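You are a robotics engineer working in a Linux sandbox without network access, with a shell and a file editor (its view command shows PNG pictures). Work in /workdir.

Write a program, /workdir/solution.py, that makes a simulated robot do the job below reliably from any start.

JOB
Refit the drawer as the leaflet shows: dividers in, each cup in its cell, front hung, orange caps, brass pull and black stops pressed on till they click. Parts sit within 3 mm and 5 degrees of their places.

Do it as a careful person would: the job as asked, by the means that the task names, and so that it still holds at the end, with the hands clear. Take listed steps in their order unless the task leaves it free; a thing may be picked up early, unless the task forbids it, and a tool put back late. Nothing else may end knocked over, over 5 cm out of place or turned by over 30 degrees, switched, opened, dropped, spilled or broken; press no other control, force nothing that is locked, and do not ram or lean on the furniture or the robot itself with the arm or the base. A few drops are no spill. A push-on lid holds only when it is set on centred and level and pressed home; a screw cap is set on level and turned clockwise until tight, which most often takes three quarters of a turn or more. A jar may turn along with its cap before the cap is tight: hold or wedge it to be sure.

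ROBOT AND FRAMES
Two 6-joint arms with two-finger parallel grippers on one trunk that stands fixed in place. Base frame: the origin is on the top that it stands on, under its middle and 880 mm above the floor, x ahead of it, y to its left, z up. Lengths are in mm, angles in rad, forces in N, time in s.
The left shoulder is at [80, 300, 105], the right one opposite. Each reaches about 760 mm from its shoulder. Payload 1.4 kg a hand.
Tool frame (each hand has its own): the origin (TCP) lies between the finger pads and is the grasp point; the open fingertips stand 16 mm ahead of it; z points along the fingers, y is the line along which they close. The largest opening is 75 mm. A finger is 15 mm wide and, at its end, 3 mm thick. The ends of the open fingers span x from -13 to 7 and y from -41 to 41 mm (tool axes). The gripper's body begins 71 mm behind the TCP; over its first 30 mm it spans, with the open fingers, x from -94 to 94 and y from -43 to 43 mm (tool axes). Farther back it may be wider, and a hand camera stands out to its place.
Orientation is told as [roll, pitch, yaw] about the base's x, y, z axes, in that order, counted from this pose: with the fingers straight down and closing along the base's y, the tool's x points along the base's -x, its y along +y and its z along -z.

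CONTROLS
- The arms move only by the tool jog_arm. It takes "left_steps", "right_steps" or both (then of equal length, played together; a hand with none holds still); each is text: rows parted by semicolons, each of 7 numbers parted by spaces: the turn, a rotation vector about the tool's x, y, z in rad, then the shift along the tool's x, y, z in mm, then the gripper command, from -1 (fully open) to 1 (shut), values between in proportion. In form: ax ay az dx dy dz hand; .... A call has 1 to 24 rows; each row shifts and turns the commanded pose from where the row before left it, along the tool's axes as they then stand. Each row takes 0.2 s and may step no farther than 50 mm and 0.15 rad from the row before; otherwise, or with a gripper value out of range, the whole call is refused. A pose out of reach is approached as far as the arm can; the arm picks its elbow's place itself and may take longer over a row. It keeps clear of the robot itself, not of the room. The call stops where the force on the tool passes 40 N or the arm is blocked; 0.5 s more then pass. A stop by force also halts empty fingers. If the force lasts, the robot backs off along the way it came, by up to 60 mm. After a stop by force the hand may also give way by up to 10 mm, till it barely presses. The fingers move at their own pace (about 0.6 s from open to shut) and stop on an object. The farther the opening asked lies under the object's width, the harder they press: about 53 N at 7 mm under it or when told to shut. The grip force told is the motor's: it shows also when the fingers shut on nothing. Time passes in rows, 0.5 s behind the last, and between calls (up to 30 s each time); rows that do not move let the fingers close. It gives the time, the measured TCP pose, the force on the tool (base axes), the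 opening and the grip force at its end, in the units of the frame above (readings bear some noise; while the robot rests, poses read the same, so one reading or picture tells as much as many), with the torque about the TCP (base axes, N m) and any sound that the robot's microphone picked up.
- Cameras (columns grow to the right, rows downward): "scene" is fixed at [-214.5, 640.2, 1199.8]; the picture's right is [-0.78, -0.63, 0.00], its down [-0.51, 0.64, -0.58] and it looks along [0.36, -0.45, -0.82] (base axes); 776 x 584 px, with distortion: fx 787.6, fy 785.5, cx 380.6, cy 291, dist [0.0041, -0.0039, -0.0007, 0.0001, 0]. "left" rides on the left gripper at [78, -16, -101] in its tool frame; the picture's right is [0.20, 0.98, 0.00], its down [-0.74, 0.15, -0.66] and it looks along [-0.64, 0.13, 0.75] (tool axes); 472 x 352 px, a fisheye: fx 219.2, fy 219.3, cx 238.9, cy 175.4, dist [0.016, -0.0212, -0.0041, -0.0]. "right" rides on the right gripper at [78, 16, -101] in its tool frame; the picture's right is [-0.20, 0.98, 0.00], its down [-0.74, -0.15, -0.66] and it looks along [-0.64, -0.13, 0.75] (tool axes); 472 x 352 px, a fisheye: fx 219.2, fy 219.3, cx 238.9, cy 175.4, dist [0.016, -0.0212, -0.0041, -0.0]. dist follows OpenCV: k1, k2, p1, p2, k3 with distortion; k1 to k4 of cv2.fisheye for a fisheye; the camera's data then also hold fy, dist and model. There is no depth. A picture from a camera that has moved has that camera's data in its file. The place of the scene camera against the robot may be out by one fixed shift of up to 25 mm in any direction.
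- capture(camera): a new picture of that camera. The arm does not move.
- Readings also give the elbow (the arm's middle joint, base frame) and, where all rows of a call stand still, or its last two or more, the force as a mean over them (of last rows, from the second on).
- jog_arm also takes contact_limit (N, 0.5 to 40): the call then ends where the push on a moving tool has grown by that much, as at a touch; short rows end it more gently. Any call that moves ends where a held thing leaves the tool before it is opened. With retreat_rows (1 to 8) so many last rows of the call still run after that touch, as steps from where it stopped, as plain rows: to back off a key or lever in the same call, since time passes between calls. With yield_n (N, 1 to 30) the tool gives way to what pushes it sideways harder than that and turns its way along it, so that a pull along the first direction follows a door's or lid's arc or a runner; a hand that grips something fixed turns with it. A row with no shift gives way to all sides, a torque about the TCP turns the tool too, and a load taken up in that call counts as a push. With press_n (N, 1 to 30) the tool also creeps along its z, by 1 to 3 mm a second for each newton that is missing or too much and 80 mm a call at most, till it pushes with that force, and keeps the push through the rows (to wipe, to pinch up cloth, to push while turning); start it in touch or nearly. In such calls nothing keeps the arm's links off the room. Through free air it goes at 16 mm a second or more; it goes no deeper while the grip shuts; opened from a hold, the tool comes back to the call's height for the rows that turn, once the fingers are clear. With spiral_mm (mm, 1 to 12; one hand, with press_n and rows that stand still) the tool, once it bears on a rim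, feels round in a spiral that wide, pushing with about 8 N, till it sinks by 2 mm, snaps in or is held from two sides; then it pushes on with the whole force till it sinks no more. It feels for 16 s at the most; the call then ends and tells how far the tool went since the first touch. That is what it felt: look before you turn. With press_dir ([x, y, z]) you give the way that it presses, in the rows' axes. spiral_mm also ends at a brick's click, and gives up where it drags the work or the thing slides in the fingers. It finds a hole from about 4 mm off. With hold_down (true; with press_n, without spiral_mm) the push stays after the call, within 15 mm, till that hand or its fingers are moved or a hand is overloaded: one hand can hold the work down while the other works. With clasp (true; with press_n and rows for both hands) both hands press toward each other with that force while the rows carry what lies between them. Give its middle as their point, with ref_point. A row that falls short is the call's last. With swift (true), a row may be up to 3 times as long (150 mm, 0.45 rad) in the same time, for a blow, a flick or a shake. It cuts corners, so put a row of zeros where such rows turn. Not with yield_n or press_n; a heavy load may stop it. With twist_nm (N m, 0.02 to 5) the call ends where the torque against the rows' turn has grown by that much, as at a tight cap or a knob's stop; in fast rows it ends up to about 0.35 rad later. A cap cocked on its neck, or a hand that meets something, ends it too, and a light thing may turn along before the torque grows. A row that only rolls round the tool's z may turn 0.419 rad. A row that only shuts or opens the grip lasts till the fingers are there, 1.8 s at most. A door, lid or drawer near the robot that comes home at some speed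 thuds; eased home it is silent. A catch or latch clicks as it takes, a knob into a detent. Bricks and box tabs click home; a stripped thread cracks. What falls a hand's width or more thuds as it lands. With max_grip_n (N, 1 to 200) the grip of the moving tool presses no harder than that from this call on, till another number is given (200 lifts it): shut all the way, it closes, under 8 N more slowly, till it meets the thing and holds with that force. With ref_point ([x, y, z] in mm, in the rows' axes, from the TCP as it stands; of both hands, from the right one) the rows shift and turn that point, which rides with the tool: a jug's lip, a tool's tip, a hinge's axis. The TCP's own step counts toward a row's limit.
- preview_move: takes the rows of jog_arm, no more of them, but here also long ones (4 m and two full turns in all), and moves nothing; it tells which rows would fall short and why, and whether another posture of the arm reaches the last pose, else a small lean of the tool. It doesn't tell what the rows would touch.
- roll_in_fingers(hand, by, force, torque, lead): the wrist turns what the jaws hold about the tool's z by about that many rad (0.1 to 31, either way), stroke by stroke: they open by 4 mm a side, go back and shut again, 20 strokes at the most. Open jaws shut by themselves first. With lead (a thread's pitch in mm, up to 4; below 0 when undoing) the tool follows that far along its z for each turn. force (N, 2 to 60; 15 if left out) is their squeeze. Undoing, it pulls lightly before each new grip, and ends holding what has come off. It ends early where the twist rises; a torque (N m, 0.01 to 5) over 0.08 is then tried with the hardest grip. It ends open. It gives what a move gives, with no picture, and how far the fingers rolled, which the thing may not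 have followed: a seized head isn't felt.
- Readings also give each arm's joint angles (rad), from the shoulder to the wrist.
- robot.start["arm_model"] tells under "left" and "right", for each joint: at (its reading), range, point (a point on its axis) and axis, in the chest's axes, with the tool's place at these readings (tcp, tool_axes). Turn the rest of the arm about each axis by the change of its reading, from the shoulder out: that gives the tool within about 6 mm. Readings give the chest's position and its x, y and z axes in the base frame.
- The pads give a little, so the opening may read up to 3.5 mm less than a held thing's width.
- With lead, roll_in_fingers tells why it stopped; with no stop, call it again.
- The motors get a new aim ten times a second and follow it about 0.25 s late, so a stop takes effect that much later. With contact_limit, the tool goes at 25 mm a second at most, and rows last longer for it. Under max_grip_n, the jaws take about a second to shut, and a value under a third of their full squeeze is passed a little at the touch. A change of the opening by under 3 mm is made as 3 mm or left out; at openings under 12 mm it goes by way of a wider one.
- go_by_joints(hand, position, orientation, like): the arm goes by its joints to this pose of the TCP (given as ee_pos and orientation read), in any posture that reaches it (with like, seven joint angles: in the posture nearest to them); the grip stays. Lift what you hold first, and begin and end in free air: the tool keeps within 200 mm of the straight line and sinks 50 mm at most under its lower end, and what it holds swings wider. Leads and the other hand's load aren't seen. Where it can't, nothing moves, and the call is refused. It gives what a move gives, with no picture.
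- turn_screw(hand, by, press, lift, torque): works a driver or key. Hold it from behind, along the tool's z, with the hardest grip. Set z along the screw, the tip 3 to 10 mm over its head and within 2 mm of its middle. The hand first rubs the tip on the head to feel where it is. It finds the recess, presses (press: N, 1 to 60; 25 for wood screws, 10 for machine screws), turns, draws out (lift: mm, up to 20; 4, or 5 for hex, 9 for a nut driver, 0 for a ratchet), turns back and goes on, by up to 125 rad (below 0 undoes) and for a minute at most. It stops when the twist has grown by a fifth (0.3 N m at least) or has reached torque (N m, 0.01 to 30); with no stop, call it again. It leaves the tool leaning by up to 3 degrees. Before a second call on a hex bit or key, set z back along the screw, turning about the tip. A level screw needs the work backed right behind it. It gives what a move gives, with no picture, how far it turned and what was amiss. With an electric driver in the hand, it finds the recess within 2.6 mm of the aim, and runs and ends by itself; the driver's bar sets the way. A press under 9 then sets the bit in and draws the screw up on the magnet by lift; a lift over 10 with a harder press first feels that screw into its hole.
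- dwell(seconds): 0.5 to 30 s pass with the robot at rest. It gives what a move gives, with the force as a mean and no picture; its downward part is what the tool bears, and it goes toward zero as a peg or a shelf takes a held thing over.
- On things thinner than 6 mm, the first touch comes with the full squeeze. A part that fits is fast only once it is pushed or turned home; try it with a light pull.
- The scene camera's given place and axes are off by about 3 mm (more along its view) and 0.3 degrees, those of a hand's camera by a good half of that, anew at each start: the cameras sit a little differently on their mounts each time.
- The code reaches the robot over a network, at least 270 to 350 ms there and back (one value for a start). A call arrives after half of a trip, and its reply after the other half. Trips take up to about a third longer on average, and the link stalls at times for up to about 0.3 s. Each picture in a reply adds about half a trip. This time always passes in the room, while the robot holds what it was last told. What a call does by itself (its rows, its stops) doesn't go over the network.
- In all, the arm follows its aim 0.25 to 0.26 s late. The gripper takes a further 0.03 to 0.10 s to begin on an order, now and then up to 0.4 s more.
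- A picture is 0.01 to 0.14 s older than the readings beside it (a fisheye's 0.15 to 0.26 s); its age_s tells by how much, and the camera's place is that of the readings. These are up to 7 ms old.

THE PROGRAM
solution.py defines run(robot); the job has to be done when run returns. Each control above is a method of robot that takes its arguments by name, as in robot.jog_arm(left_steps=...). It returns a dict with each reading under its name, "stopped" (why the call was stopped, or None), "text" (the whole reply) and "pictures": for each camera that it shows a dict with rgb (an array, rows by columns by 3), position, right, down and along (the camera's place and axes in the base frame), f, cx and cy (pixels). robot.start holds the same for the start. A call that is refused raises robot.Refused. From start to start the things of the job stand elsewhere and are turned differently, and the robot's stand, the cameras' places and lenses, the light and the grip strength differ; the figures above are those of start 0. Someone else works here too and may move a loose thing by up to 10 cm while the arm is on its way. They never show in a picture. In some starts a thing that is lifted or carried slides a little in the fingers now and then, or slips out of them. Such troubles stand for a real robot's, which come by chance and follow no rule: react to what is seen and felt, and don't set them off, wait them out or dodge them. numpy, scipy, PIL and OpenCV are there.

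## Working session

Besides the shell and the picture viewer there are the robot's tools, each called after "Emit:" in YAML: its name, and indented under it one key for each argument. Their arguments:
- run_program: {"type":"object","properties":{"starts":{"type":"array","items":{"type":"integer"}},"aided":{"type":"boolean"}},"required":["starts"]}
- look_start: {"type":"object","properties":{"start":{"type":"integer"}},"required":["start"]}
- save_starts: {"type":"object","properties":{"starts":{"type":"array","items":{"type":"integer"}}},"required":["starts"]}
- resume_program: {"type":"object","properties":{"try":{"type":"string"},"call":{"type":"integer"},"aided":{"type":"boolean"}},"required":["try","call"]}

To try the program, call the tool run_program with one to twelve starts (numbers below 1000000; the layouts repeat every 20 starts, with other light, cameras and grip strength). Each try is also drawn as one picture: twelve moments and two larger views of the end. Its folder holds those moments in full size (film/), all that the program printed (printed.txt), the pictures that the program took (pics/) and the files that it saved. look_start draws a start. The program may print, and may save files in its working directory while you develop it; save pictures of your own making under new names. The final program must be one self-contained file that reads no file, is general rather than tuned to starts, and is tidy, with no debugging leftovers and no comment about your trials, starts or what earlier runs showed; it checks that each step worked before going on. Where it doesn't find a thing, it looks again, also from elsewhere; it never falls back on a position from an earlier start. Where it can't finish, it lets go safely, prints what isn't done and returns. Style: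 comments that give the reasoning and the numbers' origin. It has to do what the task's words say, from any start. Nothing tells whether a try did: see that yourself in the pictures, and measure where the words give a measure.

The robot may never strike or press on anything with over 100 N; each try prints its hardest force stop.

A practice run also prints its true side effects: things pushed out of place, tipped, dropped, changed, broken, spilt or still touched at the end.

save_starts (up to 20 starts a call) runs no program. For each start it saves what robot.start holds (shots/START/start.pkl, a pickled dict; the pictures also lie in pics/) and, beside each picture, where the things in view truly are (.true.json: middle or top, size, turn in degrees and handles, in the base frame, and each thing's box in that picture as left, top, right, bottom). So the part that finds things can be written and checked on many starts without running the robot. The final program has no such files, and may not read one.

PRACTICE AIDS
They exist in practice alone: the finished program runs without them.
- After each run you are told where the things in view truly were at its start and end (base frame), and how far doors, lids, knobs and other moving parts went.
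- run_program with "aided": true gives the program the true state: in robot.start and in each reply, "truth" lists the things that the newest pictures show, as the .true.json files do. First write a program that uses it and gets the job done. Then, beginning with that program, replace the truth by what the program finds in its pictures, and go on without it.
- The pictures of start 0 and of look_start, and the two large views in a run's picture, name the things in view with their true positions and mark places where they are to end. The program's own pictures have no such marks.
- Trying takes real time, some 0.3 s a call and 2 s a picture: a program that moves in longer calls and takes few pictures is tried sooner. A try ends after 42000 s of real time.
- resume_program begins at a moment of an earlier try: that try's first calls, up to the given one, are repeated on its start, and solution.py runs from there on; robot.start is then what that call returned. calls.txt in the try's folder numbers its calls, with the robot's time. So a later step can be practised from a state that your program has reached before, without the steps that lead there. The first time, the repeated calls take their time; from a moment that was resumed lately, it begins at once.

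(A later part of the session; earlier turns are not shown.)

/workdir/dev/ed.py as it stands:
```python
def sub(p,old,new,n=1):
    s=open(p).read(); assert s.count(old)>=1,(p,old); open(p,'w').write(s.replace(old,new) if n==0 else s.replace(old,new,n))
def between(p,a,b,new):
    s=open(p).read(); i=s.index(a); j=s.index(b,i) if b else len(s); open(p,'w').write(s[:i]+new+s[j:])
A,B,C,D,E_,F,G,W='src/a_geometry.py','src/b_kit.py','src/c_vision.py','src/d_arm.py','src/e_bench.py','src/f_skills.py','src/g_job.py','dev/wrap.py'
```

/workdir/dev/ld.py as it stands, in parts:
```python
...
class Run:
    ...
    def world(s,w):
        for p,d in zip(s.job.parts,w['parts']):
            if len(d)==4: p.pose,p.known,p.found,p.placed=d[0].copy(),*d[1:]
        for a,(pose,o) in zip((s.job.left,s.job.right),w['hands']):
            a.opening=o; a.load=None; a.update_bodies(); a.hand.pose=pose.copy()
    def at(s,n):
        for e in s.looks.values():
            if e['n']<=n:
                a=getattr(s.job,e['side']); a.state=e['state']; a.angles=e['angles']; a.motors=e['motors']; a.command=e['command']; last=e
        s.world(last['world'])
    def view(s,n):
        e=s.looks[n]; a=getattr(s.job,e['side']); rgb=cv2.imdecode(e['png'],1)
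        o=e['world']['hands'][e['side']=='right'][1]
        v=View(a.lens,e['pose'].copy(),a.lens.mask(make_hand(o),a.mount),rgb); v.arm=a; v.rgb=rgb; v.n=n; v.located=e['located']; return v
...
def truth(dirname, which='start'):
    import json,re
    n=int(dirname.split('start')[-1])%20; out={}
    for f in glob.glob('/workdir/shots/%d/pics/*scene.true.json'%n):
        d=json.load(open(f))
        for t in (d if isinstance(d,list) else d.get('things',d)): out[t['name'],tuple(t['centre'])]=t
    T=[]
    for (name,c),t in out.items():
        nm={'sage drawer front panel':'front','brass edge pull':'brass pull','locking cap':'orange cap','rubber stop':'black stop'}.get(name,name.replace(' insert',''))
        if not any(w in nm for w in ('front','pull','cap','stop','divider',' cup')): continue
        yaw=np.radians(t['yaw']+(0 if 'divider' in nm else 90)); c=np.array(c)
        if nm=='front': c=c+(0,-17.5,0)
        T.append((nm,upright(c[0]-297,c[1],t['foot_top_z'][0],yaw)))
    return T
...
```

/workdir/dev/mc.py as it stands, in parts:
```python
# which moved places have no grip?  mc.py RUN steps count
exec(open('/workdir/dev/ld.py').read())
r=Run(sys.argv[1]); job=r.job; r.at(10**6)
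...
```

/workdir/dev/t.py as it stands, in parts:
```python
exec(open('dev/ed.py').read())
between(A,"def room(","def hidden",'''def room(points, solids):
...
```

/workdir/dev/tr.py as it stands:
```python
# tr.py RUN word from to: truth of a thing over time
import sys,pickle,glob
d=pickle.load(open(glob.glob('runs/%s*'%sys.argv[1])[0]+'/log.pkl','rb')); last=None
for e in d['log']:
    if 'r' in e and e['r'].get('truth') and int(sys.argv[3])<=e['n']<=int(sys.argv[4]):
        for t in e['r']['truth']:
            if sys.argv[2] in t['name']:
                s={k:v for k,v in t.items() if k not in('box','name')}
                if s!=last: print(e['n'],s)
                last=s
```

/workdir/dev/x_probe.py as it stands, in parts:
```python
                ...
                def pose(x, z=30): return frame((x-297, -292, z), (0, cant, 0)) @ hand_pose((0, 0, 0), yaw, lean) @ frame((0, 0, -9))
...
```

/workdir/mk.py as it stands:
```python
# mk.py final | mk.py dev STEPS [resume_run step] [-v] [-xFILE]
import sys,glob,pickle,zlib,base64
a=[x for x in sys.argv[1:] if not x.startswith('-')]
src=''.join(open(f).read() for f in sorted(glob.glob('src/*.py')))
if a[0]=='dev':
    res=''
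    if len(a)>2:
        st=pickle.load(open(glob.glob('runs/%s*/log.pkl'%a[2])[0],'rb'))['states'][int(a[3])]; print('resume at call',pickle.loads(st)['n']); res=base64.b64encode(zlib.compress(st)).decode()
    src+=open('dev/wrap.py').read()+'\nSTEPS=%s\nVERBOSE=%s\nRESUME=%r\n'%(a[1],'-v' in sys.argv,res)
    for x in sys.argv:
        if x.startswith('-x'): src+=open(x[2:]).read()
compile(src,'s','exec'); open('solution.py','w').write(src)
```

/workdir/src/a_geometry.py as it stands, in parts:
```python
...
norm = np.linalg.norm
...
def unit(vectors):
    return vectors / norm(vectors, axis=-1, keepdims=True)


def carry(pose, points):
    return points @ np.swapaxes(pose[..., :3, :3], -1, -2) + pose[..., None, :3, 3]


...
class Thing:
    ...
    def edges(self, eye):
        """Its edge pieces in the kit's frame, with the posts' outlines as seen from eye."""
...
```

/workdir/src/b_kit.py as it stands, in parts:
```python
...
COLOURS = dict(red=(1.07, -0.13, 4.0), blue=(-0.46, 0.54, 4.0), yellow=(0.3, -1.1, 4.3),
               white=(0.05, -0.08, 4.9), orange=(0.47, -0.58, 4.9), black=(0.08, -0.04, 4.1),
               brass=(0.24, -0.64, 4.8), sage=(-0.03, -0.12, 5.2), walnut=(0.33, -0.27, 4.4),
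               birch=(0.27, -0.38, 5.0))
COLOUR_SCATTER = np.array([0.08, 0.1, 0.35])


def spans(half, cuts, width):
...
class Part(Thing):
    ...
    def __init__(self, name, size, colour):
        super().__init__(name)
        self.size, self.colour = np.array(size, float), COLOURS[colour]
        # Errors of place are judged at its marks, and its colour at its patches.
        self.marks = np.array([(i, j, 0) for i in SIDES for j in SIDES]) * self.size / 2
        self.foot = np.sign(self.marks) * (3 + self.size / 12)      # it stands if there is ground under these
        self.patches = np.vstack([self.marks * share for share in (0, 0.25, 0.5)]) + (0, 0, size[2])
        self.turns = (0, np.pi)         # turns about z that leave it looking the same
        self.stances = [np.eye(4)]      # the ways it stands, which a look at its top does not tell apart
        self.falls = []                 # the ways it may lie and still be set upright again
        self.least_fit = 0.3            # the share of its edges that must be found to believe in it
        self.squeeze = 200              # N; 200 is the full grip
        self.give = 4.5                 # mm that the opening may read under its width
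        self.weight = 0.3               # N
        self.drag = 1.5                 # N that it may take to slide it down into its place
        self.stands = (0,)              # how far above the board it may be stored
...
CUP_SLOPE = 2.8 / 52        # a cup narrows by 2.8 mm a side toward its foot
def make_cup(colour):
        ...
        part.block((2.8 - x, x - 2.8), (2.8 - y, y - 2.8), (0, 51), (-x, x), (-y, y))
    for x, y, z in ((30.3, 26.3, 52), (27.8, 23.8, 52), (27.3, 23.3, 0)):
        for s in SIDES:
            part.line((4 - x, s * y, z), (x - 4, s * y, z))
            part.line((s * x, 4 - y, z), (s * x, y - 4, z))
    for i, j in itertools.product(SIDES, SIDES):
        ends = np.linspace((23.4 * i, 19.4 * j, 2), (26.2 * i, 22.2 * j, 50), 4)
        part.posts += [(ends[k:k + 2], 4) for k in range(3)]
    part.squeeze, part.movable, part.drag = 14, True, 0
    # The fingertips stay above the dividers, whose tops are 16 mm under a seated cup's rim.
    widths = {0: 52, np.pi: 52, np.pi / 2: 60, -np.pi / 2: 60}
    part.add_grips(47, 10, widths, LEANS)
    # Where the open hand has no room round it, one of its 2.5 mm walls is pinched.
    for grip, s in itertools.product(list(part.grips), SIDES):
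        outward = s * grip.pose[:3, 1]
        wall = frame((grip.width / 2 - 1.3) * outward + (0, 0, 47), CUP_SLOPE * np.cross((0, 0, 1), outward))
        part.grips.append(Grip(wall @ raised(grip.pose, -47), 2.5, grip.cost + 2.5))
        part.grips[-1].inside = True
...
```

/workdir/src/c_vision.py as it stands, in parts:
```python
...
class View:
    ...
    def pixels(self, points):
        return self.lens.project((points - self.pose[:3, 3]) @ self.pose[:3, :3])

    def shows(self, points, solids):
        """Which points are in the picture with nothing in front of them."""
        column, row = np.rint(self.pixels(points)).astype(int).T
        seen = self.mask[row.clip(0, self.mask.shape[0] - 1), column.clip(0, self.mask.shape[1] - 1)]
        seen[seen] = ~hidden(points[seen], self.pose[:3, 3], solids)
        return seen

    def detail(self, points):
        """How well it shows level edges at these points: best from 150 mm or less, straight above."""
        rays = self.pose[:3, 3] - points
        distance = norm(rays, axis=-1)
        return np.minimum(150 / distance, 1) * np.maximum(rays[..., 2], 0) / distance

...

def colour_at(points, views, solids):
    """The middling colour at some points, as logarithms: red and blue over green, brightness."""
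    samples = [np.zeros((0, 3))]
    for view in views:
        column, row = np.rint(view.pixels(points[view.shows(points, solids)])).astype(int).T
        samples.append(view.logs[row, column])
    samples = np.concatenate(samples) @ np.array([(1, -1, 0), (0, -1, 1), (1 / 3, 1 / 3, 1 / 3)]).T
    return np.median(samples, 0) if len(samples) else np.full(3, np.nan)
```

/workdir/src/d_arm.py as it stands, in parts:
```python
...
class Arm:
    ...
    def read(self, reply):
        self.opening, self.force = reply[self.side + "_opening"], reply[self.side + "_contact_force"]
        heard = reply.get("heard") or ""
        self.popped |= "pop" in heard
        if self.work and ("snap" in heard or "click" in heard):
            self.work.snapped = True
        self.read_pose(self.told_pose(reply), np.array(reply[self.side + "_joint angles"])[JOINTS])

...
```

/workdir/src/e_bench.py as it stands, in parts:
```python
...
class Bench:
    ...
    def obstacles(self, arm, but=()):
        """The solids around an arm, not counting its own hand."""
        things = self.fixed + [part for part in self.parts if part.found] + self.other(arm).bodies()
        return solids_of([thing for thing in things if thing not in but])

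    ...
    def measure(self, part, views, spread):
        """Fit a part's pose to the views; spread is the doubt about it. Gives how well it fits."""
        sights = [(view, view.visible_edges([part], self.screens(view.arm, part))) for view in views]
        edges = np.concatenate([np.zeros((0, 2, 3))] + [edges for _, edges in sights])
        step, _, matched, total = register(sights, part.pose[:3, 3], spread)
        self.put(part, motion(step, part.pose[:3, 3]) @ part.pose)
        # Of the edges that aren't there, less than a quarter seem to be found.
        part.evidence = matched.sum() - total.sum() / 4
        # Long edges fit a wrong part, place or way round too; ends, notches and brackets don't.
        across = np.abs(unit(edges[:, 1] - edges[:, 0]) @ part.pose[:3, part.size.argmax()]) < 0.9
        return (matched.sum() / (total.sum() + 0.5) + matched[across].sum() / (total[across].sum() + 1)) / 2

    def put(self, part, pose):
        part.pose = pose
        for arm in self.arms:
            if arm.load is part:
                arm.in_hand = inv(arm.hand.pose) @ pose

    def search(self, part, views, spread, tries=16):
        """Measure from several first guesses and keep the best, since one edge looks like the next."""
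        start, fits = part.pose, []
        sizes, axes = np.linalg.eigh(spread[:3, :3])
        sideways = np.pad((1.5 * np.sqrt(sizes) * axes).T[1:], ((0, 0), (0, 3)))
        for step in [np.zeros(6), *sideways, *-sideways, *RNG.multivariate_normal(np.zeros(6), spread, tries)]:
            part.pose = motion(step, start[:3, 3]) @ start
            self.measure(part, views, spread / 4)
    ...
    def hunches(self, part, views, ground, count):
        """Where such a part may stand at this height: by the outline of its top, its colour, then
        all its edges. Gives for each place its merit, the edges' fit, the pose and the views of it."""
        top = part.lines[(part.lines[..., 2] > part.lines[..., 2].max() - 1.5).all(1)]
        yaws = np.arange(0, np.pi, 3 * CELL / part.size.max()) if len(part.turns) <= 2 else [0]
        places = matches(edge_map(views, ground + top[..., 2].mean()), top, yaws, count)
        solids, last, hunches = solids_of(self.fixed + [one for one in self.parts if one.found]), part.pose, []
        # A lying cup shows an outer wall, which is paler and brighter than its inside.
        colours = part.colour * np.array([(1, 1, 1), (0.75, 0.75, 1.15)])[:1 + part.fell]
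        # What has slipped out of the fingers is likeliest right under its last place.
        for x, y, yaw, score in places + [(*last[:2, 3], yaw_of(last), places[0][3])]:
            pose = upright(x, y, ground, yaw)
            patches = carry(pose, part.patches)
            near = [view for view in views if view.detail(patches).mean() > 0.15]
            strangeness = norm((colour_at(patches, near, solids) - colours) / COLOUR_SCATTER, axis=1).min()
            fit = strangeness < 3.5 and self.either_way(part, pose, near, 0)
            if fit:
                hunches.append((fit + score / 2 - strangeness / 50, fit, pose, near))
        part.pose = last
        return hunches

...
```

```bash
cd /workdir && sed -n '/STEP 9/,/STEP 10/p' runs/029_start91/out.txt | egrep -v "route|look" | cut -c1-170 | head -75; python3 dev/tr.py 029_start91 yellow 430 520 | cut -c1-130
```

```text
[415 824s] === STEP 9 real 2867
[420 833s] grip right yellow cup pick [ 402.4 -244.1   72.1] [  0.  -25.8   0.2] w 52 place [292.7 -60.   86. ] [  0.  -25.8   0. ] final
[420 833s] PICK yellow cup
[421 835s]  opening r 72 -> 71.5
[425 841s]  search yellow cup 1 fit 0.44 moved [ -0.35  -0.06  -0.28   1.88   1.18 -18.08] at [ 406.4 -244.1   15.8] [ 0.1  0.1 -0.8]
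[428 850s]  opening r 0 -> 51.8
[428 850s]  headroom 74 -> 94
[429 853s] INSERT
[432 857s]  measure yellow cup 1 fit 0.46 moved [-1.28  0.33  1.48  1.65 20.64 -0.82] at [296.4 -59.5 112.1] [ 0.2  1.3 -0.3]
[433 859s]  opening l 0 -> 0.0
[437 864s]  ALIGN
[440 868s]   measure yellow cup 2 fit 0.38 moved [ 0.25  0.11 -0.58 -1.72  7.34 -1.37] at [296.  -59.2  92.8] [0.3 0.3 0.3]
[440 868s]   search yellow cup 2 fit 0.40 moved [  1.     0.26  -0.15   3.68 -34.79   6.55] at [296.9 -59.   92.6] [ 0.5 -1.7  0.7]
[440 868s]   search yellow cup 2 fit 0.45 moved [-25.59  -1.31 -13.32  -0.07 583.55  13.32] at [270.4 -60.5  79.4] [ 0.8 33.7  1.2]
[444 879s]   measure yellow cup 2 fit 0.39 moved [-2.06  1.01 -0.41 -0.57  2.58 -1.07] at [293.9 -58.7  92.8] [0.2 0.3 0.2]
[444 879s]   search yellow cup 2 fit 0.40 moved [-0.04  0.25  0.01 -0.41 -0.22 -0.4 ] at [293.9 -58.4  92.8] [0.2 0.2 0.2]
[444 879s]   search yellow cup 2 fit 0.40 moved [-0.25  0.25  0.02 -0.37 -0.29 -0.36] at [293.7 -58.4  92.9] [0.2 0.2 0.2]
[447 884s]   measure yellow cup 2 fit 0.38 moved [ 2.4  -0.86  0.   -2.55 -0.7   0.37] at [299.1 -61.   90.1] [-0.7  0.2  0. ]
[447 884s]   search yellow cup 2 fit 0.42 moved [ 4.49 -0.76 -0.02 -1.9   0.27 -0.33] at [303.6 -61.8  90.1] [-0.8  0.2 -0. ]
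[450 889s]   measure yellow cup 2 fit 0.42 moved [ 0.19 -0.3   0.    1.37 -0.54  0.34] at [297.3 -59.7  92. ] [ 0.5 -0.1  0. ]
[450 889s]   search yellow cup 2 fit 0.42 moved [ 0.09 -0.07 -0.01  0.37  0.17 -0.01] at [297.4 -59.8  92. ] [ 0.5 -0.1  0. ]
[450 889s]   search yellow cup 2 fit 0.42 moved [ 0.21 -0.15 -0.01  0.07  0.18  0.22] at [297.5 -59.9  92. ] [ 0.5 -0.1  0. ]
[451 896s]   follow r push 0 err [-2 10 -5  2  2 -2] xyz [  0.9   0.3  -1.4 -10.3   1.7  -1.5] z 76.3 Fz 1
[453 896s]   measure yellow cup 2 fit 0.38 moved [-0.07 -0.44 -0.15 -1.72  0.41 -0.7 ] at [298.1 -61.5  75.8] [-0.8  0.1 -0.2]
[453 896s]   search yellow cup 2 fit 0.39 moved [-0.27 -0.01 -0.01 -0.25  0.09 -0.16] at [297.8 -61.5  75.8] [-0.9  0.1 -0.2]
[453 896s]   search yellow cup 2 fit 0.42 moved [-14.68   0.88  -0.02   2.16   1.33  13.37] at [283.4 -60.6  75.8] [-0.7  0.1  0.6]
[454 902s]   follow r push 0 err [ 0 13 -1 -4  9 -3] xyz [  1.4   0.3  -2.2 -13.   -3.9  -3.3] z 60.1 Fz 0
[455 905s]   follow r push 0 err [-1 -2 -2 -4  7 -5] xyz [ 1.2 -0.1  2.1  0.3 -8.  -2. ] z 48.7 Fz 2
[456 908s]   follow r push 0 err [ -1   9 -17  16  10  10] xyz [  1.7   0.4   2.3  -2.6  -4.  -11.4] z 37.3 Fz 6
[457 910s]   follow r push 0 err [  0 -12  -7   3  12   3] xyz [  1.5  -0.1   6.6  12.6 -15.5  -8.2] z 36.8 Fz 2
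[457 910s]   STIR
[459 918s]    follow r push 2 err [11  2  1 19 13  0] xyz [ -3.   -2.1  -1.4 -24.4  -1.1   4.3] z 33.3 Fz 5
[460 920s]   follow r push 0 err [ 7 -4 -8  5 12 -9] xyz [ -0.2   0.9   4.5  -5.9 -12.2   4.5] z 34.6 Fz 10
[460 920s]  SINK True offset [0.68 0.53 4.6 ] [4.39 4.08 5.12 4.81]
[460 920s]  RELEASE
[462 923s]   opening r 61 -> 60.7
[465 926s]  search yellow cup 2 fit 0.22 moved [-0.81 -0.66  4.13 -7.26 -6.56 11.33] at [296.9 -60.1  38.7] [-0.8 -1.1  0.9]
[468 934s]  search yellow cup 3 fit 0.19 moved [-1.58  0.37  0.75  6.78 13.6   7.67] at [295.3 -59.8  39.5] [-0.4 -0.3  1.4]
[471 938s]  search yellow cup 4 fit 0.20 moved [ 0.38 -2.19 -0.13  6.83 -1.15 -3.18] at [295.7 -61.9  39.3] [ 0.  -0.4  1.2]
[471 938s] CHECK NOT
[475 947s] FIND yellow cup
[486 963s]   DETECT yellow cup [298.3 -58.6  29.7] [ 0.   0.3 -3.1]
[487 963s] grip right yellow cup pick [295.6 -58.4  86.2] [  0.  -16.9  -3.1] w 52 place [294.  -60.   86.6] [  0.  -17.2   0. ] final
[487 963s] PICK yellow cup
[488 968s]  opening r 72 -> 71.8
[492 974s]  search yellow cup 1 fit 0.35 moved [-3.79 -1.24 -0.05  0.66 -0.48 52.31] at [294.5 -59.8  29.6] [ 0.1  0.3 -0.1]
[495 983s]  opening r 0 -> 50.6
[496 986s] INSERT
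[499 988s]  measure yellow cup 1 fit 0.27 moved [ 0.05 -0.7  -0.93  1.63 -3.18  0.69] at [297.2 -61.  111.3] [-0.1  0.1 -0. ]
[499 988s]  search yellow cup 1 fit 0.33 moved [ -2.56  -1.59   0.23  -4.02 -46.3   -9.56] at [294.6 -62.6 111.5] [-0.3 -2.6 -0.5]
[499 988s]  search yellow cup 1 fit 0.43 moved [   9.29   -0.44   -4.62   -6.19 -117.75   10.18] at [303.9 -63.  106.9] [-0.6 -9.3  0.1]
[500 992s]  opening l 0 -> 0.0
[504 1000s]  ALIGN
[507 1004s]   measure yellow cup 2 fit 0.25 moved [  0.9    0.    -0.34   1.93 -10.65   2.56] at [299.5 -58.8  91.8] [ 0.3 -0.9  0.3]
[507 1004s]   search yellow cup 2 fit 0.26 moved [-6.1   0.05  1.65  0.42 35.52  1.34] at [293.4 -58.7  93.4] [0.3 1.1 0.4]
[507 1004s]   search yellow cup 2 fit 0.41 moved [  16.11   -0.26   24.66   13.6  -452.08   -6.21] at [315.6 -59.  116.4] [  1.1 -26.8  -0.2]
[507 1004s] SETBACK the right arm cannot reach
[511 1013s] grip right yellow cup pick [299.4 -56.7 153.3] [ 0.6 -8.   0. ] w 52 place [ 317.6 -316.5   56.2] [-0.4 18.8 91.4] RELAY
[511 1013s] SET_DOWN
[516 1037s]  measure yellow cup 1 fit 0.55 moved [-0.16  0.53 -0.21  5.21  2.3  -3.96] at [ 319.7 -317.8   36.5] [ 0.  -0.5 91. ]
[517 1041s]  follow r push 0 err [-1 -1 -7 12 30 -2] xyz [  1.2  -4.5   5.  -29.6  -4.2   3.3] z 16.1 Fz 4
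[517 1041s]  RELEASE
[519 1044s]   opening r 61 -> 60.7
[521 1047s]  search yellow cup 1 fit 0.64 moved [-2.3   1.77  0.08  0.02  0.15  9.78] at [ 319.7 -322.5   16.1] [ 0.  -0.  92.2]
[524 1054s] grip right yellow cup pick [ 316.8 -322.7   72.6] [  0.  -17.2   2.2] w 60 place [297.  -63.   86.6] [  0.  -17.2  90. ] final
[524 1054s] PICK yellow cup
[525 1056s]  opening r 75 -> 74.8
[529 1062s]  search yellow cup 1 fit 0.59 moved [-0.33 -0.23  0.06  0.43 -1.31  3.25] at [ 319.4 -322.8   16.1] [-0.1 -0.  92.4]
[532 1070s]  opening r 0 -> 59.8
[533 1074s] INSERT
[536 1079s]  measure yellow cup 1 fit 0.62 moved [ 0.79  0.01 -0.47 -5.24  0.38 -1.05] at [297.9 -60.9 110.2] [  0.6  -0.1 180. ]
[537 1081s]  opening l 0 -> 0.0
[541 1093s]  ALIGN
[544 1096s]   measure yellow cup 2 fit 0.41 moved [-0.12  0.55 -0.33  1.64 -0.48 -1.49] at [297.2 -57.7  90.8] [ -0.2   0.  180. ]
[544 1096s]   search yellow cup 2 fit 0.41 moved [ 0.1   0.01 -0.01  0.09 -0.03 -0.25] at [297.3 -57.7  90.8] [ -0.2   0.  179.9]
430 {'centre': [408.0, -245.0, 135.0], 'size': [52.0, 60.0, 52.0], 'yaw': -90.0, 'tilt': 0, 'foot_top_z': [109.0, 162.0]}
431 {'centre': [298.0, -60.0, 137.0], 'size': [52.0, 60.0, 52.0], 'yaw': -90.0, 'tilt': 0, 'foot_top_z': [111.0, 163.0]}
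434 {'centre': [298.0, -59.0, 137.0], 'size': [52.0, 60.0, 52.0], 'yaw': -90.0, 'tilt': 0, 'foot_top_z': [111.0, 163.0]}
438 {'centre': [297.0, -60.0, 118.0], 'size': [52.0, 60.0, 52.0], 'yaw': -89.0, 'tilt': 1, 'foot_top_z': [91.0, 145.0]}
441 {'centre': [295.0, -51.0, 145.0], 'size': [52.0, 60.0, 52.0], 'yaw': -89.0, 'tilt': 34, 'foot_top_z': [106.0, 184.0]}
442 {'centre': [297.0, -59.0, 140.0], 'size': [52.0, 60.0, 52.0], 'yaw': -90.0, 'tilt': 35, 'foot_top_z': [101.0, 179.0]}
445 {'centre': [300.0, -60.0, 137.0], 'size': [52.0, 60.0, 52.0], 'yaw': -90.0, 'tilt': 35, 'foot_top_z': [98.0, 176.0]}
448 {'centre': [293.0, -58.0, 139.0], 'size': [52.0, 60.0, 52.0], 'yaw': -90.0, 'tilt': 35, 'foot_top_z': [100.0, 178.0]}
450 {'centre': [293.0, -59.0, 139.0], 'size': [52.0, 60.0, 52.0], 'yaw': -90.0, 'tilt': 35, 'foot_top_z': [100.0, 178.0]}
451 {'centre': [295.0, -59.0, 123.0], 'size': [52.0, 60.0, 52.0], 'yaw': -90.0, 'tilt': 35, 'foot_top_z': [84.0, 162.0]}
454 {'centre': [309.0, -59.0, 107.0], 'size': [52.0, 60.0, 52.0], 'yaw': -91.0, 'tilt': 35, 'foot_top_z': [68.0, 146.0]}
455 {'centre': [309.0, -59.0, 95.0], 'size': [52.0, 60.0, 52.0], 'yaw': -91.0, 'tilt': 36, 'foot_top_z': [57.0, 134.0]}
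456 {'centre': [309.0, -58.0, 85.0], 'size': [52.0, 60.0, 52.0], 'yaw': -91.0, 'tilt': 36, 'foot_top_z': [46.0, 123.0]}
457 {'centre': [309.0, -58.0, 84.0], 'size': [52.0, 60.0, 52.0], 'yaw': -91.0, 'tilt': 36, 'foot_top_z': [45.0, 123.0]}
458 {'centre': [305.0, -60.0, 81.0], 'size': [52.0, 60.0, 52.0], 'yaw': -91.0, 'tilt': 36, 'foot_top_z': [42.0, 120.0]}
459 {'centre': [305.0, -61.0, 81.0], 'size': [52.0, 60.0, 52.0], 'yaw': -90.0, 'tilt': 35, 'foot_top_z': [42.0, 120.0]}
460 {'centre': [307.0, -58.0, 82.0], 'size': [52.0, 60.0, 52.0], 'yaw': -90.0, 'tilt': 36, 'foot_top_z': [44.0, 121.0]}
462 {'centre': [299.0, -60.0, 74.0], 'size': [52.0, 60.0, 52.0], 'yaw': -90.0, 'tilt': 43, 'foot_top_z': [34.0, 114.0]}
467 {'centre': [299.0, -61.0, 74.0], 'size': [52.0, 60.0, 52.0], 'yaw': -90.0, 'tilt': 43, 'foot_top_z': [34.0, 114.0]}
490 {'centre': [299.0, -60.0, 74.0], 'size': [52.0, 60.0, 52.0], 'yaw': -90.0, 'tilt': 42, 'foot_top_z': [34.0, 114.0]}
495 {'centre': [299.0, -62.0, 74.0], 'size': [52.0, 60.0, 52.0], 'yaw': -90.0, 'tilt': 42, 'foot_top_z': [35.0, 114.0]}
496 {'centre': [299.0, -62.0, 147.0], 'size': [52.0, 60.0, 52.0], 'yaw': -90.0, 'tilt': 42, 'foot_top_z': [108.0, 187.0]}
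497 {'centre': [299.0, -62.0, 148.0], 'size': [52.0, 60.0, 52.0], 'yaw': -90.0, 'tilt': 42, 'foot_top_z': [108.0, 187.0]}
498 {'centre': [301.0, -59.0, 156.0], 'size': [52.0, 60.0, 52.0], 'yaw': -90.0, 'tilt': 42, 'foot_top_z': [117.0, 196.0]}
499 {'centre': [301.0, -60.0, 156.0], 'size': [52.0, 60.0, 52.0], 'yaw': -90.0, 'tilt': 42, 'foot_top_z': [117.0, 196.0]}
500 {'centre': [302.0, -59.0, 156.0], 'size': [52.0, 60.0, 52.0], 'yaw': -90.0, 'tilt': 42, 'foot_top_z': [117.0, 196.0]}
501 {'centre': [302.0, -59.0, 157.0], 'size': [52.0, 60.0, 52.0], 'yaw': -90.0, 'tilt': 42, 'foot_top_z': [117.0, 196.0]}
505 {'centre': [304.0, -56.0, 141.0], 'size': [52.0, 60.0, 52.0], 'yaw': -90.0, 'tilt': 33, 'foot_top_z': [102.0, 180.0]}
510 {'centre': [304.0, -57.0, 141.0], 'size': [52.0, 60.0, 52.0], 'yaw': -90.0, 'tilt': 33, 'foot_top_z': [103.0, 180.0]}
513 {'centre': [318.0, -317.0, 119.0], 'size': [52.0, 60.0, 52.0], 'yaw': 1.0, 'tilt': 7, 'foot_top_z': [90.0, 149.0]}
514 {'centre': [316.0, -318.0, 117.0], 'size': [52.0, 60.0, 52.0], 'yaw': 2.0, 'tilt': 6, 'foot_top_z': [87.0, 146.0]}
515 {'centre': [317.0, -318.0, 64.0], 'size': [52.0, 60.0, 52.0], 'yaw': 1.0, 'tilt': 7, 'foot_top_z': [35.0, 94.0]}
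517 {'centre': [320.0, -324.0, 44.0], 'size': [52.0, 60.0, 52.0], 'yaw': 2.0, 'tilt': 4, 'foot_top_z': [16.0, 73.0]}
518 {'centre': [320.0, -324.0, 44.0], 'size': [52.0, 60.0, 52.0], 'yaw': 2.0, 'tilt': 4, 'foot_top_z': [16.0, 72.0]}
519 {'centre': [320.0, -323.0, 42.0], 'size': [52.0, 60.0, 52.0], 'yaw': 2.0, 'tilt': 0, 'foot_top_z': [16.0, 68.0]}
```

```bash
cd /workdir && cat > dev/t25.py <<'E'
# gross errors of measured poses against the truth: t25.py RUN...
exec(open('/workdir/dev/ld.py').read())
NM={'front':'front','brass pull':'pull','orange cap':'cap','black stop':'stop'}
tot={}
for name in sys.argv[1:]:
    try: r=Run(name)
    except Exception: continue
    T={e['n']:e['r'].get('truth') for e in r.log if e['k']=='capture'}
    last={}
    for e in r.log:
        if e['k']=='measure' and e['n']>60: last[e['n'],e['part']]=e
    line=[]
    for (n,i),e in last.items():
        part=r.job.parts[i]; w=NM.get(part.name,part.name.replace(' cup',' insert'))
        ts=[t for t in (T.get(max(e['views'])) or []) if w in t['name']]
        if not ts: continue
        P=e['world']['parts'][i][0]
        c=carry(P,np.array([[17.5 if i==0 else 0,0,part.size[2]/2+(3.5 if i==0 else 0)]]))[0]+(297,0,0)
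        t=min(ts,key=lambda t:norm(c-t['centre'])); err=norm(c-t['centre']); tilt=abs(np.degrees(np.arccos(min(P[2,2],1)))-t.get('tilt',0))
        k=part.name.split()[-1]; a=tot.setdefault(k,[0,0]); a[0]+=1
        if (err>5.5 or tilt>6) and err<60: a[1]+=1; line.append('%d:%s%.0f/%.0f(%.2f)'%(n,k[:3],err,tilt,e['fit']))
    print(name,*line[:22],flush=True)
print(tot)
E
export OMP_NUM_THREADS=1; python3 dev/t25.py $(ls runs | egrep "^02[69]_")
```

```text
026_start74
026_start75 102:div8/0(0.36) 112:div10/1(0.46) 203:div9/0(0.49) 205:div9/0(0.53) 319:div8/0(0.41) 568:fro9/1(0.47)
026_start76
026_start77
026_start78 348:cup53/0(0.11)
026_start79
026_start80
026_start81
026_start82 139:div9/0(0.46) 391:cup59/0(0.24) 393:cup56/1(0.25)
026_start83
026_start84 97:div8/0(0.36) 277:div9/0(0.47) 279:div13/0(0.44)
026_start85 322:cup26/0(0.14) 526:fro28/1(0.43) 528:fro57/1(0.37)
029_start86
029_start87 302:cup29/0(0.19)
029_start88 239:div47/0(0.39) 241:div44/0(0.27)
029_start90 299:cup23/0(0.22)
029_start91 257:div7/1(0.38) 440:cup21/33(0.45) 444:cup21/35(0.40) 447:cup21/34(0.42) 450:cup21/35(0.42) 453:cup24/34(0.42) 465:cup10/42(0.22) 468:cup9/43(0.19) 471:cup9/43(0.20) 492:cup19/42(0.35) 499:cup24/33(0.43) 507:cup4/6(0.41) 516:cup3/7(0.55)
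029_start92
029_start93
029_start94
029_start95 300:cup17/0(0.34) 302:cup12/0(0.39) 487:fro9/0(0.51)
029_start96 619:cup5/88(0.24)
029_start97
{'divider': [1077, 12], 'cup': [539, 21], 'front': [199, 4], 'cap': [268, 0], 'pull': [110, 0], 'stop': [325, 0]}
```

```bash
cd /workdir && cat > dev/t26.py <<'E'
# hue share of cups at right and wrong poses
exec(open('/workdir/dev/ld.py').read())
WOOD=np.array([.3,-.33]); good={}
pts=np.array([(i*(x-3.5),j*(y-3.5),z) for x,y,z in ((27.2,23.2,3),(28.6,24.6,26),(30,26,49)) for i in (-1,0,1) for j in (-1,0,1) if i or j])
for name in sys.argv[1:]:
    try: r=Run(name)
    except Exception: continue
    job=r.job; T={e['n']:e['r'].get('truth') for e in r.log if e['k']=='capture'}; last={}
    for e in r.log:
        if e['k']=='measure' and e['n']>60 and 'cup' in job.parts[e['part']].name: last[e['n'],e['part']]=e
    line=[]
    for (n,i),e in last.items():
        part=job.parts[i]; ts=[t for t in (T.get(max(e['views'])) or []) if part.name.replace(' cup',' insert') in t['name']]
        if not ts: continue
        r.at(n); r.world(e['world']); P=part.pose
        err=norm(carry(P,np.array([[0,0,26.]]))[0]+(297,0,0)-ts[0]['centre']); tilt=abs(np.degrees(np.arccos(min(P[2,2],1)))-ts[0].get('tilt',0))
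        t=[]
        for k in e['views']:
            v=r.view(k); Q=carry(P,pts); col,row=np.rint(v.pixels(Q[v.shows(Q,job.obstacles(v.arm,but=[part]))])).astype(int).T
            c=v.logs[row,col]@np.array([(1,-1,0),(0,-1,1)]).T; d=np.array(part.colour[:2])-WOOD; t+=list((c-WOOD)@d/(d@d))
        t=np.array(t); share=((t>.5)&(t<2)).mean()
        if err>5.5 or tilt>6: line.append('%d:%s%.0f/%.0f(%.2f s%.2f)'%(n,part.name[0],err,tilt,e['fit'],share))
        else: good.setdefault(part.name,[]).append((share,len(t),np.median(t)))
    if line: print(name,*line[:22],flush=True)
for k,v in good.items(): print(k,len(v),*[np.percentile(np.array(v)[:,j],(0,2,10,50,100)) for j in range(3)])
E
export OMP_NUM_THREADS=1; python3 dev/t26.py $(ls runs | egrep "^02[69]_") 2>&1 | grep -v Warn
```

```text
026_start78 348:r53/0(0.11 s0.21)
026_start82 391:y59/0(0.24 s0.21) 393:y56/1(0.25 s0.25)
026_start85 322:b26/0(0.14 s0.54)
029_start87 302:b29/0(0.19 s0.54)
029_start90 299:b23/0(0.22 s0.62)
029_start91 440:y21/33(0.45 s0.56) 444:y21/35(0.40 s0.57) 447:y21/34(0.42 s0.65) 450:y21/35(0.42 s0.68) 453:y24/34(0.42 s0.53) 465:y10/42(0.22 s0.94) 468:y9/43(0.19 s0.88) 471:y9/43(0.20 s0.81) 492:y19/42(0.35 s0.94) 499:y24/33(0.43 s0.70) 507:y4/6(0.41 s0.79) 516:y3/7(0.55 s0.81)
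029_start95 300:b17/0(0.34 s0.58) 302:b12/0(0.39 s0.75)
029_start96 555:w392/88(0.35 s0.09) 566:w393/88(0.35 s0.00) 568:w396/88(0.45 s0.11) 619:w5/88(0.24 s1.00) 667:w398/88(0.42 s0.00) 669:w394/88(0.41 s0.18) 680:w393/88(0.42 s0.00) 682:w396/88(0.45 s0.14) 706:w341/88(0.45 s0.25) 708:w338/88(0.44 s0.00) 710:w337/88(0.43 s0.00) 733:w377/88(0.32 s0.06) 757:w379/88(0.52 s0.25) 781:w371/88(0.26 s0.22)
blue cup 133 [0.94 0.96 1.   1.   1.  ] [16. 21. 23. 37. 45.] [0.77 0.79 0.8  0.84 0.96]
red cup 134 [0.61 0.64 0.79 0.9  1.  ] [21. 22. 23. 39. 45.] [0.53 0.6  0.65 0.73 0.88]
yellow cup 120 [0.52 0.59 0.75 0.85 1.  ] [22.  22.  23.  36.5 61. ] [0.52 0.59 0.68 0.75 1.09]
white cup 118 [0.83 0.93 0.95 1.   1.  ] [22.   22.34 23.   36.   54.  ] [0.81 0.85 0.91 1.08 1.32]
```

```bash
cd /workdir && python3 - <<'E'
exec(open('dev/ed.py').read())
between(C,"def colour_at(points, views, solids):",None,'''def colour_at(points, views, solids):
    """The middling colour that the views show at some points."""
    samples = np.vstack([np.zeros((0, 3))] + [view.colours(points, solids) for view in views])
    return np.median(samples, 0) if len(samples) else np.full(3, np.nan)
''')
sub(C,'''    def detail(self, points):''','''    def colours(self, points, solids):
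        """For the points that it shows, as logarithms: red and blue over green, and brightness."""
        column, row = np.rint(self.pixels(points[self.shows(points, solids)])).astype(int).T
        return self.logs[row, column] @ np.array([(1, -1, 0), (0, -1, 1), (1 / 3, 1 / 3, 1 / 3)]).T

    def detail(self, points):''')
sub(B,"COLOUR_SCATTER = np.array([0.08, 0.1, 0.35])\n","""COLOUR_SCATTER = np.array([0.08, 0.1, 0.35])
LIT = np.array([0.75, 0.75, 1.15])      # a cup's outside is so much paler and brighter than its inside
""")
sub(B,"self.size, self.colour = np.array(size, float), COLOURS[colour]","self.size, self.colour = np.array(size, float), np.array(COLOURS[colour])")
sub(B,"        self.turns = (0, np.pi) ","        self.dyed = np.zeros((0, 3))    # points just inside its outline, if its hue is unlike the wood's\n        self.turns = (0, np.pi) ")
sub(B,"    part.squeeze, part.movable, part.drag = 14, True, 0\n","""    part.dyed = np.array([(i * (23.6 + CUP_SLOPE * z), j * (19.6 + CUP_SLOPE * z), z) for z in (3, 26, 49)
                          for i, j in itertools.product((-1, 0, 1), repeat=2) if i or j])
    part.squeeze, part.movable, part.drag = 14, True, 0
""")
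sub(E_,"""        # A lying cup shows an outer wall, which is paler and brighter than its inside.
        colours = part.colour * np.array([(1, 1, 1), (0.75, 0.75, 1.15)])[:1 + part.fell]
""","""        colours = np.array([part.colour] + [part.colour * LIT] * part.fell)
""")
between(E_,"        # Of the edges that aren't there, less","    def put(self",'''        # Of the edges that aren't there, less than a quarter seem to be found.
        filled = self.filled(part, views)
        part.evidence = matched.sum() * filled - total.sum() / 4
        # Long edges fit a wrong part, place or way round too; ends, notches and brackets don't.
        across = np.abs(unit(edges[:, 1] - edges[:, 0]) @ part.pose[:3, part.size.argmax()]) < 0.9
        shares = matched.sum() / (total.sum() + 0.5), matched[across].sum() / (total[across].sum() + 1)
        return np.mean(shares) * filled

    def filled(self, part, views):
        """The share of a coloured part's outline that shows its hue rather than the wood's.
        Among dividers and other cups, a cup's plain edges alone fit in wrong poses too."""
        own = [True]
        for view in views if len(part.dyed) else ():
            colours = view.colours(carry(part.pose, part.dyed), self.obstacles(view.arm, but=[part]))
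            misses = norm((colours[:, None] - [part.colour * LIT, COLOURS["birch"]])[..., :2], axis=2)
            own += list(misses[:, 0] < misses[:, 1])
        return np.mean(own)

''')
s=open('dev/t26.py').read()
i=s.index("        t=[]\n"); j=s.index("        if err>5.5")
open('dev/t26.py','w').write(s[:i]+"        t=[0]; share=job.filled(part,[r.view(k) for k in e['views']])\n"+s[j:].replace("for j in range(3)","for j in range(2)").replace("(share,len(t),np.median(t))","(share,share*e['fit'])"))
E
export OMP_NUM_THREADS=1; python3 dev/t26.py $(ls runs | egrep "^02[569]_") 2>&1 | grep -v Warn
```

```text
025_start72 519:w6/1(0.48 s1.00)
026_start78 348:r53/0(0.11 s0.28)
026_start82 391:y59/0(0.24 s0.32) 393:y56/1(0.25 s0.32)
026_start85 322:b26/0(0.14 s0.56)
029_start87 302:b29/0(0.19 s0.56)
029_start90 299:b23/0(0.22 s0.64)
029_start91 440:y21/33(0.45 s0.61) 444:y21/35(0.40 s0.60) 447:y21/34(0.42 s0.70) 450:y21/35(0.42 s0.69) 453:y24/34(0.42 s0.58) 465:y10/42(0.22 s0.94) 468:y9/43(0.19 s0.93) 471:y9/43(0.20 s0.89) 492:y19/42(0.35 s1.00) 499:y24/33(0.43 s0.75) 507:y4/6(0.41 s0.87) 516:y3/7(0.55 s0.86)
029_start95 300:b17/0(0.34 s0.64) 302:b12/0(0.39 s0.80)
029_start96 555:w392/88(0.35 s0.08) 566:w393/88(0.35 s0.14) 568:w396/88(0.45 s0.20) 619:w5/88(0.24 s1.00) 667:w398/88(0.42 s0.17) 669:w394/88(0.41 s0.33) 680:w393/88(0.42 s0.14) 682:w396/88(0.45 s0.25) 706:w341/88(0.45 s0.29) 708:w338/88(0.44 s0.27) 710:w337/88(0.43 s0.11) 733:w377/88(0.32 s0.15) 757:w379/88(0.52 s0.22) 781:w371/88(0.26 s0.30)
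blue cup 201 [0.97 0.97 1.   1.   1.  ] [0.4  0.42 0.45 0.51 0.65]
red cup 224 [0.84 0.91 0.97 1.   1.  ] [0.4  0.42 0.45 0.51 0.67]
yellow cup 199 [0.54 0.67 0.86 0.96 1.  ] [0.32 0.36 0.41 0.49 0.7 ]
white cup 194 [0.83 0.9  0.95 1.   1.  ] [0.4  0.41 0.43 0.49 0.6 ]
```

```bash
cd /workdir && cp -r src src_bak8 && python3 mk.py dev 'range(17)' && wc -l solution.py src/*.py && python3 -c "import ast;ast.parse(open('solution.py').read())" && ls runs | tail -5
```

```text
  2116 solution.py
   183 src/a_geometry.py
   313 src/b_kit.py
   216 src/c_vision.py
   396 src/d_arm.py
   347 src/e_bench.py
   433 src/f_skills.py
   128 src/g_job.py
  4132 total
030_start92
031_start92
032_start86
032_start92
032_start96
```

```bash
cd /workdir && cat src/g_job.py
```

```text
# ---------------------------------------------------------------- the job

CUP_COLOURS = ("red", "blue", "yellow", "white")
FRONT_PLACE = upright(-121, 0, RIM - BRACKET_UNDERSIDE)
CAP_SEAT = FRONT_PLACE[2, 3] + BRACKET_TOP


class Job(Fitter):

    def __init__(self, robot):
        self.front = make_front()
        parts = [self.front]
        parts += [make_divider("short divider", 206, LONG_GROOVES, 0) for _ in SHORT_GROOVES]
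        parts += [make_divider("long divider", 306, SHORT_GROOVES, 36) for _ in LONG_GROOVES]
        parts += [make_cup(colour) for colour in CUP_COLOURS] + [make_pull()]
        parts += [make_plug("orange cap", "orange", 16, 16, FRONT_STUD_TOP - CAP_SEAT) for _ in FRONT_STUDS]
        parts += [make_plug("black stop", "black", 18, 14, BACK_STUD_TOP - RIM) for _ in BACK_STUDS]
        super().__init__(robot, parts)
        self.plan = {}

    def survey(self):
        """Find the kit and its parts with both hand cameras, and read the leaflet."""
        views = []
        for part in self.parts:
            part.found = part.known = False
        for arm in self.arms:
            arm.sync()
            arm.set_opening(0)
            arm.slide(raised(arm.tool(), 20), 60)
            arm.follow([arm.solve(hand_pose((0, 190 * arm.sign, 165), -1.4 * arm.sign, 0.1))], FAST)
            views.append(self.look(arm))
            self.go(arm, arm.solve(hand_pose((-20, 70 * arm.sign, 150), -0.3 * arm.sign, 0.15)))
            views.append(self.look(arm))
            arm.home = arm.solve(hand_pose((0, 300 * arm.sign, 160), 0, 0.1))
            spots = np.mgrid[-140:210:25, 190:441:25, 50:51].reshape(3, -1).T * (1., arm.sign, 1)
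            for _ in range(5):
                views.append(self.scout(arm, spots, views))
            self.go(arm, arm.home)
        # The largest first, since a short divider's edges also fit on a long one.
        for kind in dict.fromkeys(part.name for part in sorted(self.parts, key=lambda part: -part.size.max())):
            twins = [part for part in self.parts if part.name == kind]
            self.detect(twins, views, BOARD + np.array(twins[0].stands))
        self.read_plan(views)
        for part in self.parts:
            if part.found:
                part.holders.pose = part.pose
                self.fixed.append(part.holders)

    def read_plan(self, views):
        """Tell from the leaflet's plan which cell each cup belongs in."""
        patch = np.array(list(itertools.product((-10, 0, 10), repeat=2)))
        on_sheet = PLAN_MIDDLE + PLAN_SCALE * (CELLS[:, None] + patch)[..., ::-1]
        points = carry(self.leaflet.pose, np.insert(on_sheet, 0, -0.5, axis=2))
        for _ in range(4):
            hues = np.array([colour_at(cell, views, solids_of(self.fixed))[:2] for cell in points])
            hues -= np.median(hues, 0)      # most cells show the bare wood, in the same light
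            for colour in CUP_COLOURS:
                printed = 0.55 * np.subtract(COLOURS[colour], COLOURS["birch"])[:2]     # print is paler
                misses = norm(hues - printed, axis=1)
                if misses.min() < norm(printed) / 2:
                    self.plan[colour] = CELLS[misses.argmin()]
            if len({tuple(cell) for cell in self.plan.values()}) == len(CUP_COLOURS):
                return
            self.plan, views = {}, [self.scout(self.right, points[:, 4], views) for _ in range(2)]
        raise Setback("the leaflet's plan cannot be read")

    def find(self, part):
        """Look for a part round where it last was, then over the whole board and the table before it."""
        spots, views = np.mgrid[-240:210:25, -437:440:25, 50:51].reshape(3, -1).T * 1.0, []
        distances = norm(spots[:, :2] - part.pose[:2, 3], axis=1)
        near = spots[distances < distances.min() + 130]
        for spots, arms in ((near, [self.left if near[:, 1].mean() > 0 else self.right]), (spots, self.arms)):
            for arm in arms:
                arm.set_opening(0)      # shut fingers hide the least
                views += [self.scout(arm, spots, views) for _ in range(3 + len(arms) // 2)]
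                self.make_way()
            self.detect([part], views, [*BOARD + np.array(part.stands), 0, FLOOR])
            if part.found:
                return
        part.fell = True
        raise Setback("the %s cannot be found" % part.name)

    def steps(self):
        """The leaflet's order: each step is a method and its arguments."""
        def fit(kind, goal):
            spare = [part for part in self.parts if part.name == kind and not part.placed]
            return self.install, max(spare, key=lambda part: part.found), goal

        yield self.survey,
        for x in LONG_GROOVES:
            yield fit("long divider", upright(x, 0, FLOOR, np.pi / 2))
        for y in SHORT_GROOVES:
            yield fit("short divider", upright(0, y, FLOOR))
        # From the back, so that the hands reach over no cup.
        for colour, (x, y) in sorted(self.plan.items(), key=lambda entry: -entry[1][0]):
            yield fit(colour + " cup", upright(x, y, FLOOR))
        yield fit("front", FRONT_PLACE)
        for x, y in FRONT_STUDS:
            yield fit("orange cap", upright(x, y, CAP_SEAT))
        yield fit("brass pull", FRONT_PLACE @ frame((-PULL_HOLES, 0, 85 - PULL_SEAT)))
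        for x, y in BACK_STUDS:
            yield fit("black stop", upright(x, y, RIM))

    def finish(self):
        """Put down what a hand still holds, bring the hands clear and tell what is left to do."""
        for _ in range(3):
            try:
                self.recover()
                for arm in self.arms:
                    if arm.load:
                        self.put_away(arm)
                self.make_way()
                break
            except Setback as setback:
                self.note(setback)
        left = [part.name for part in self.parts if not part.placed]
        print("Not fitted: %s." % ", ".join(left) if left else "The drawer is refitted.")


def run(robot):
    job = Job(robot)
    try:
        for step in job.steps():
            job.persist(*step)
    except Setback as setback:
        print("Giving up, since %s." % setback)
    job.finish()
```

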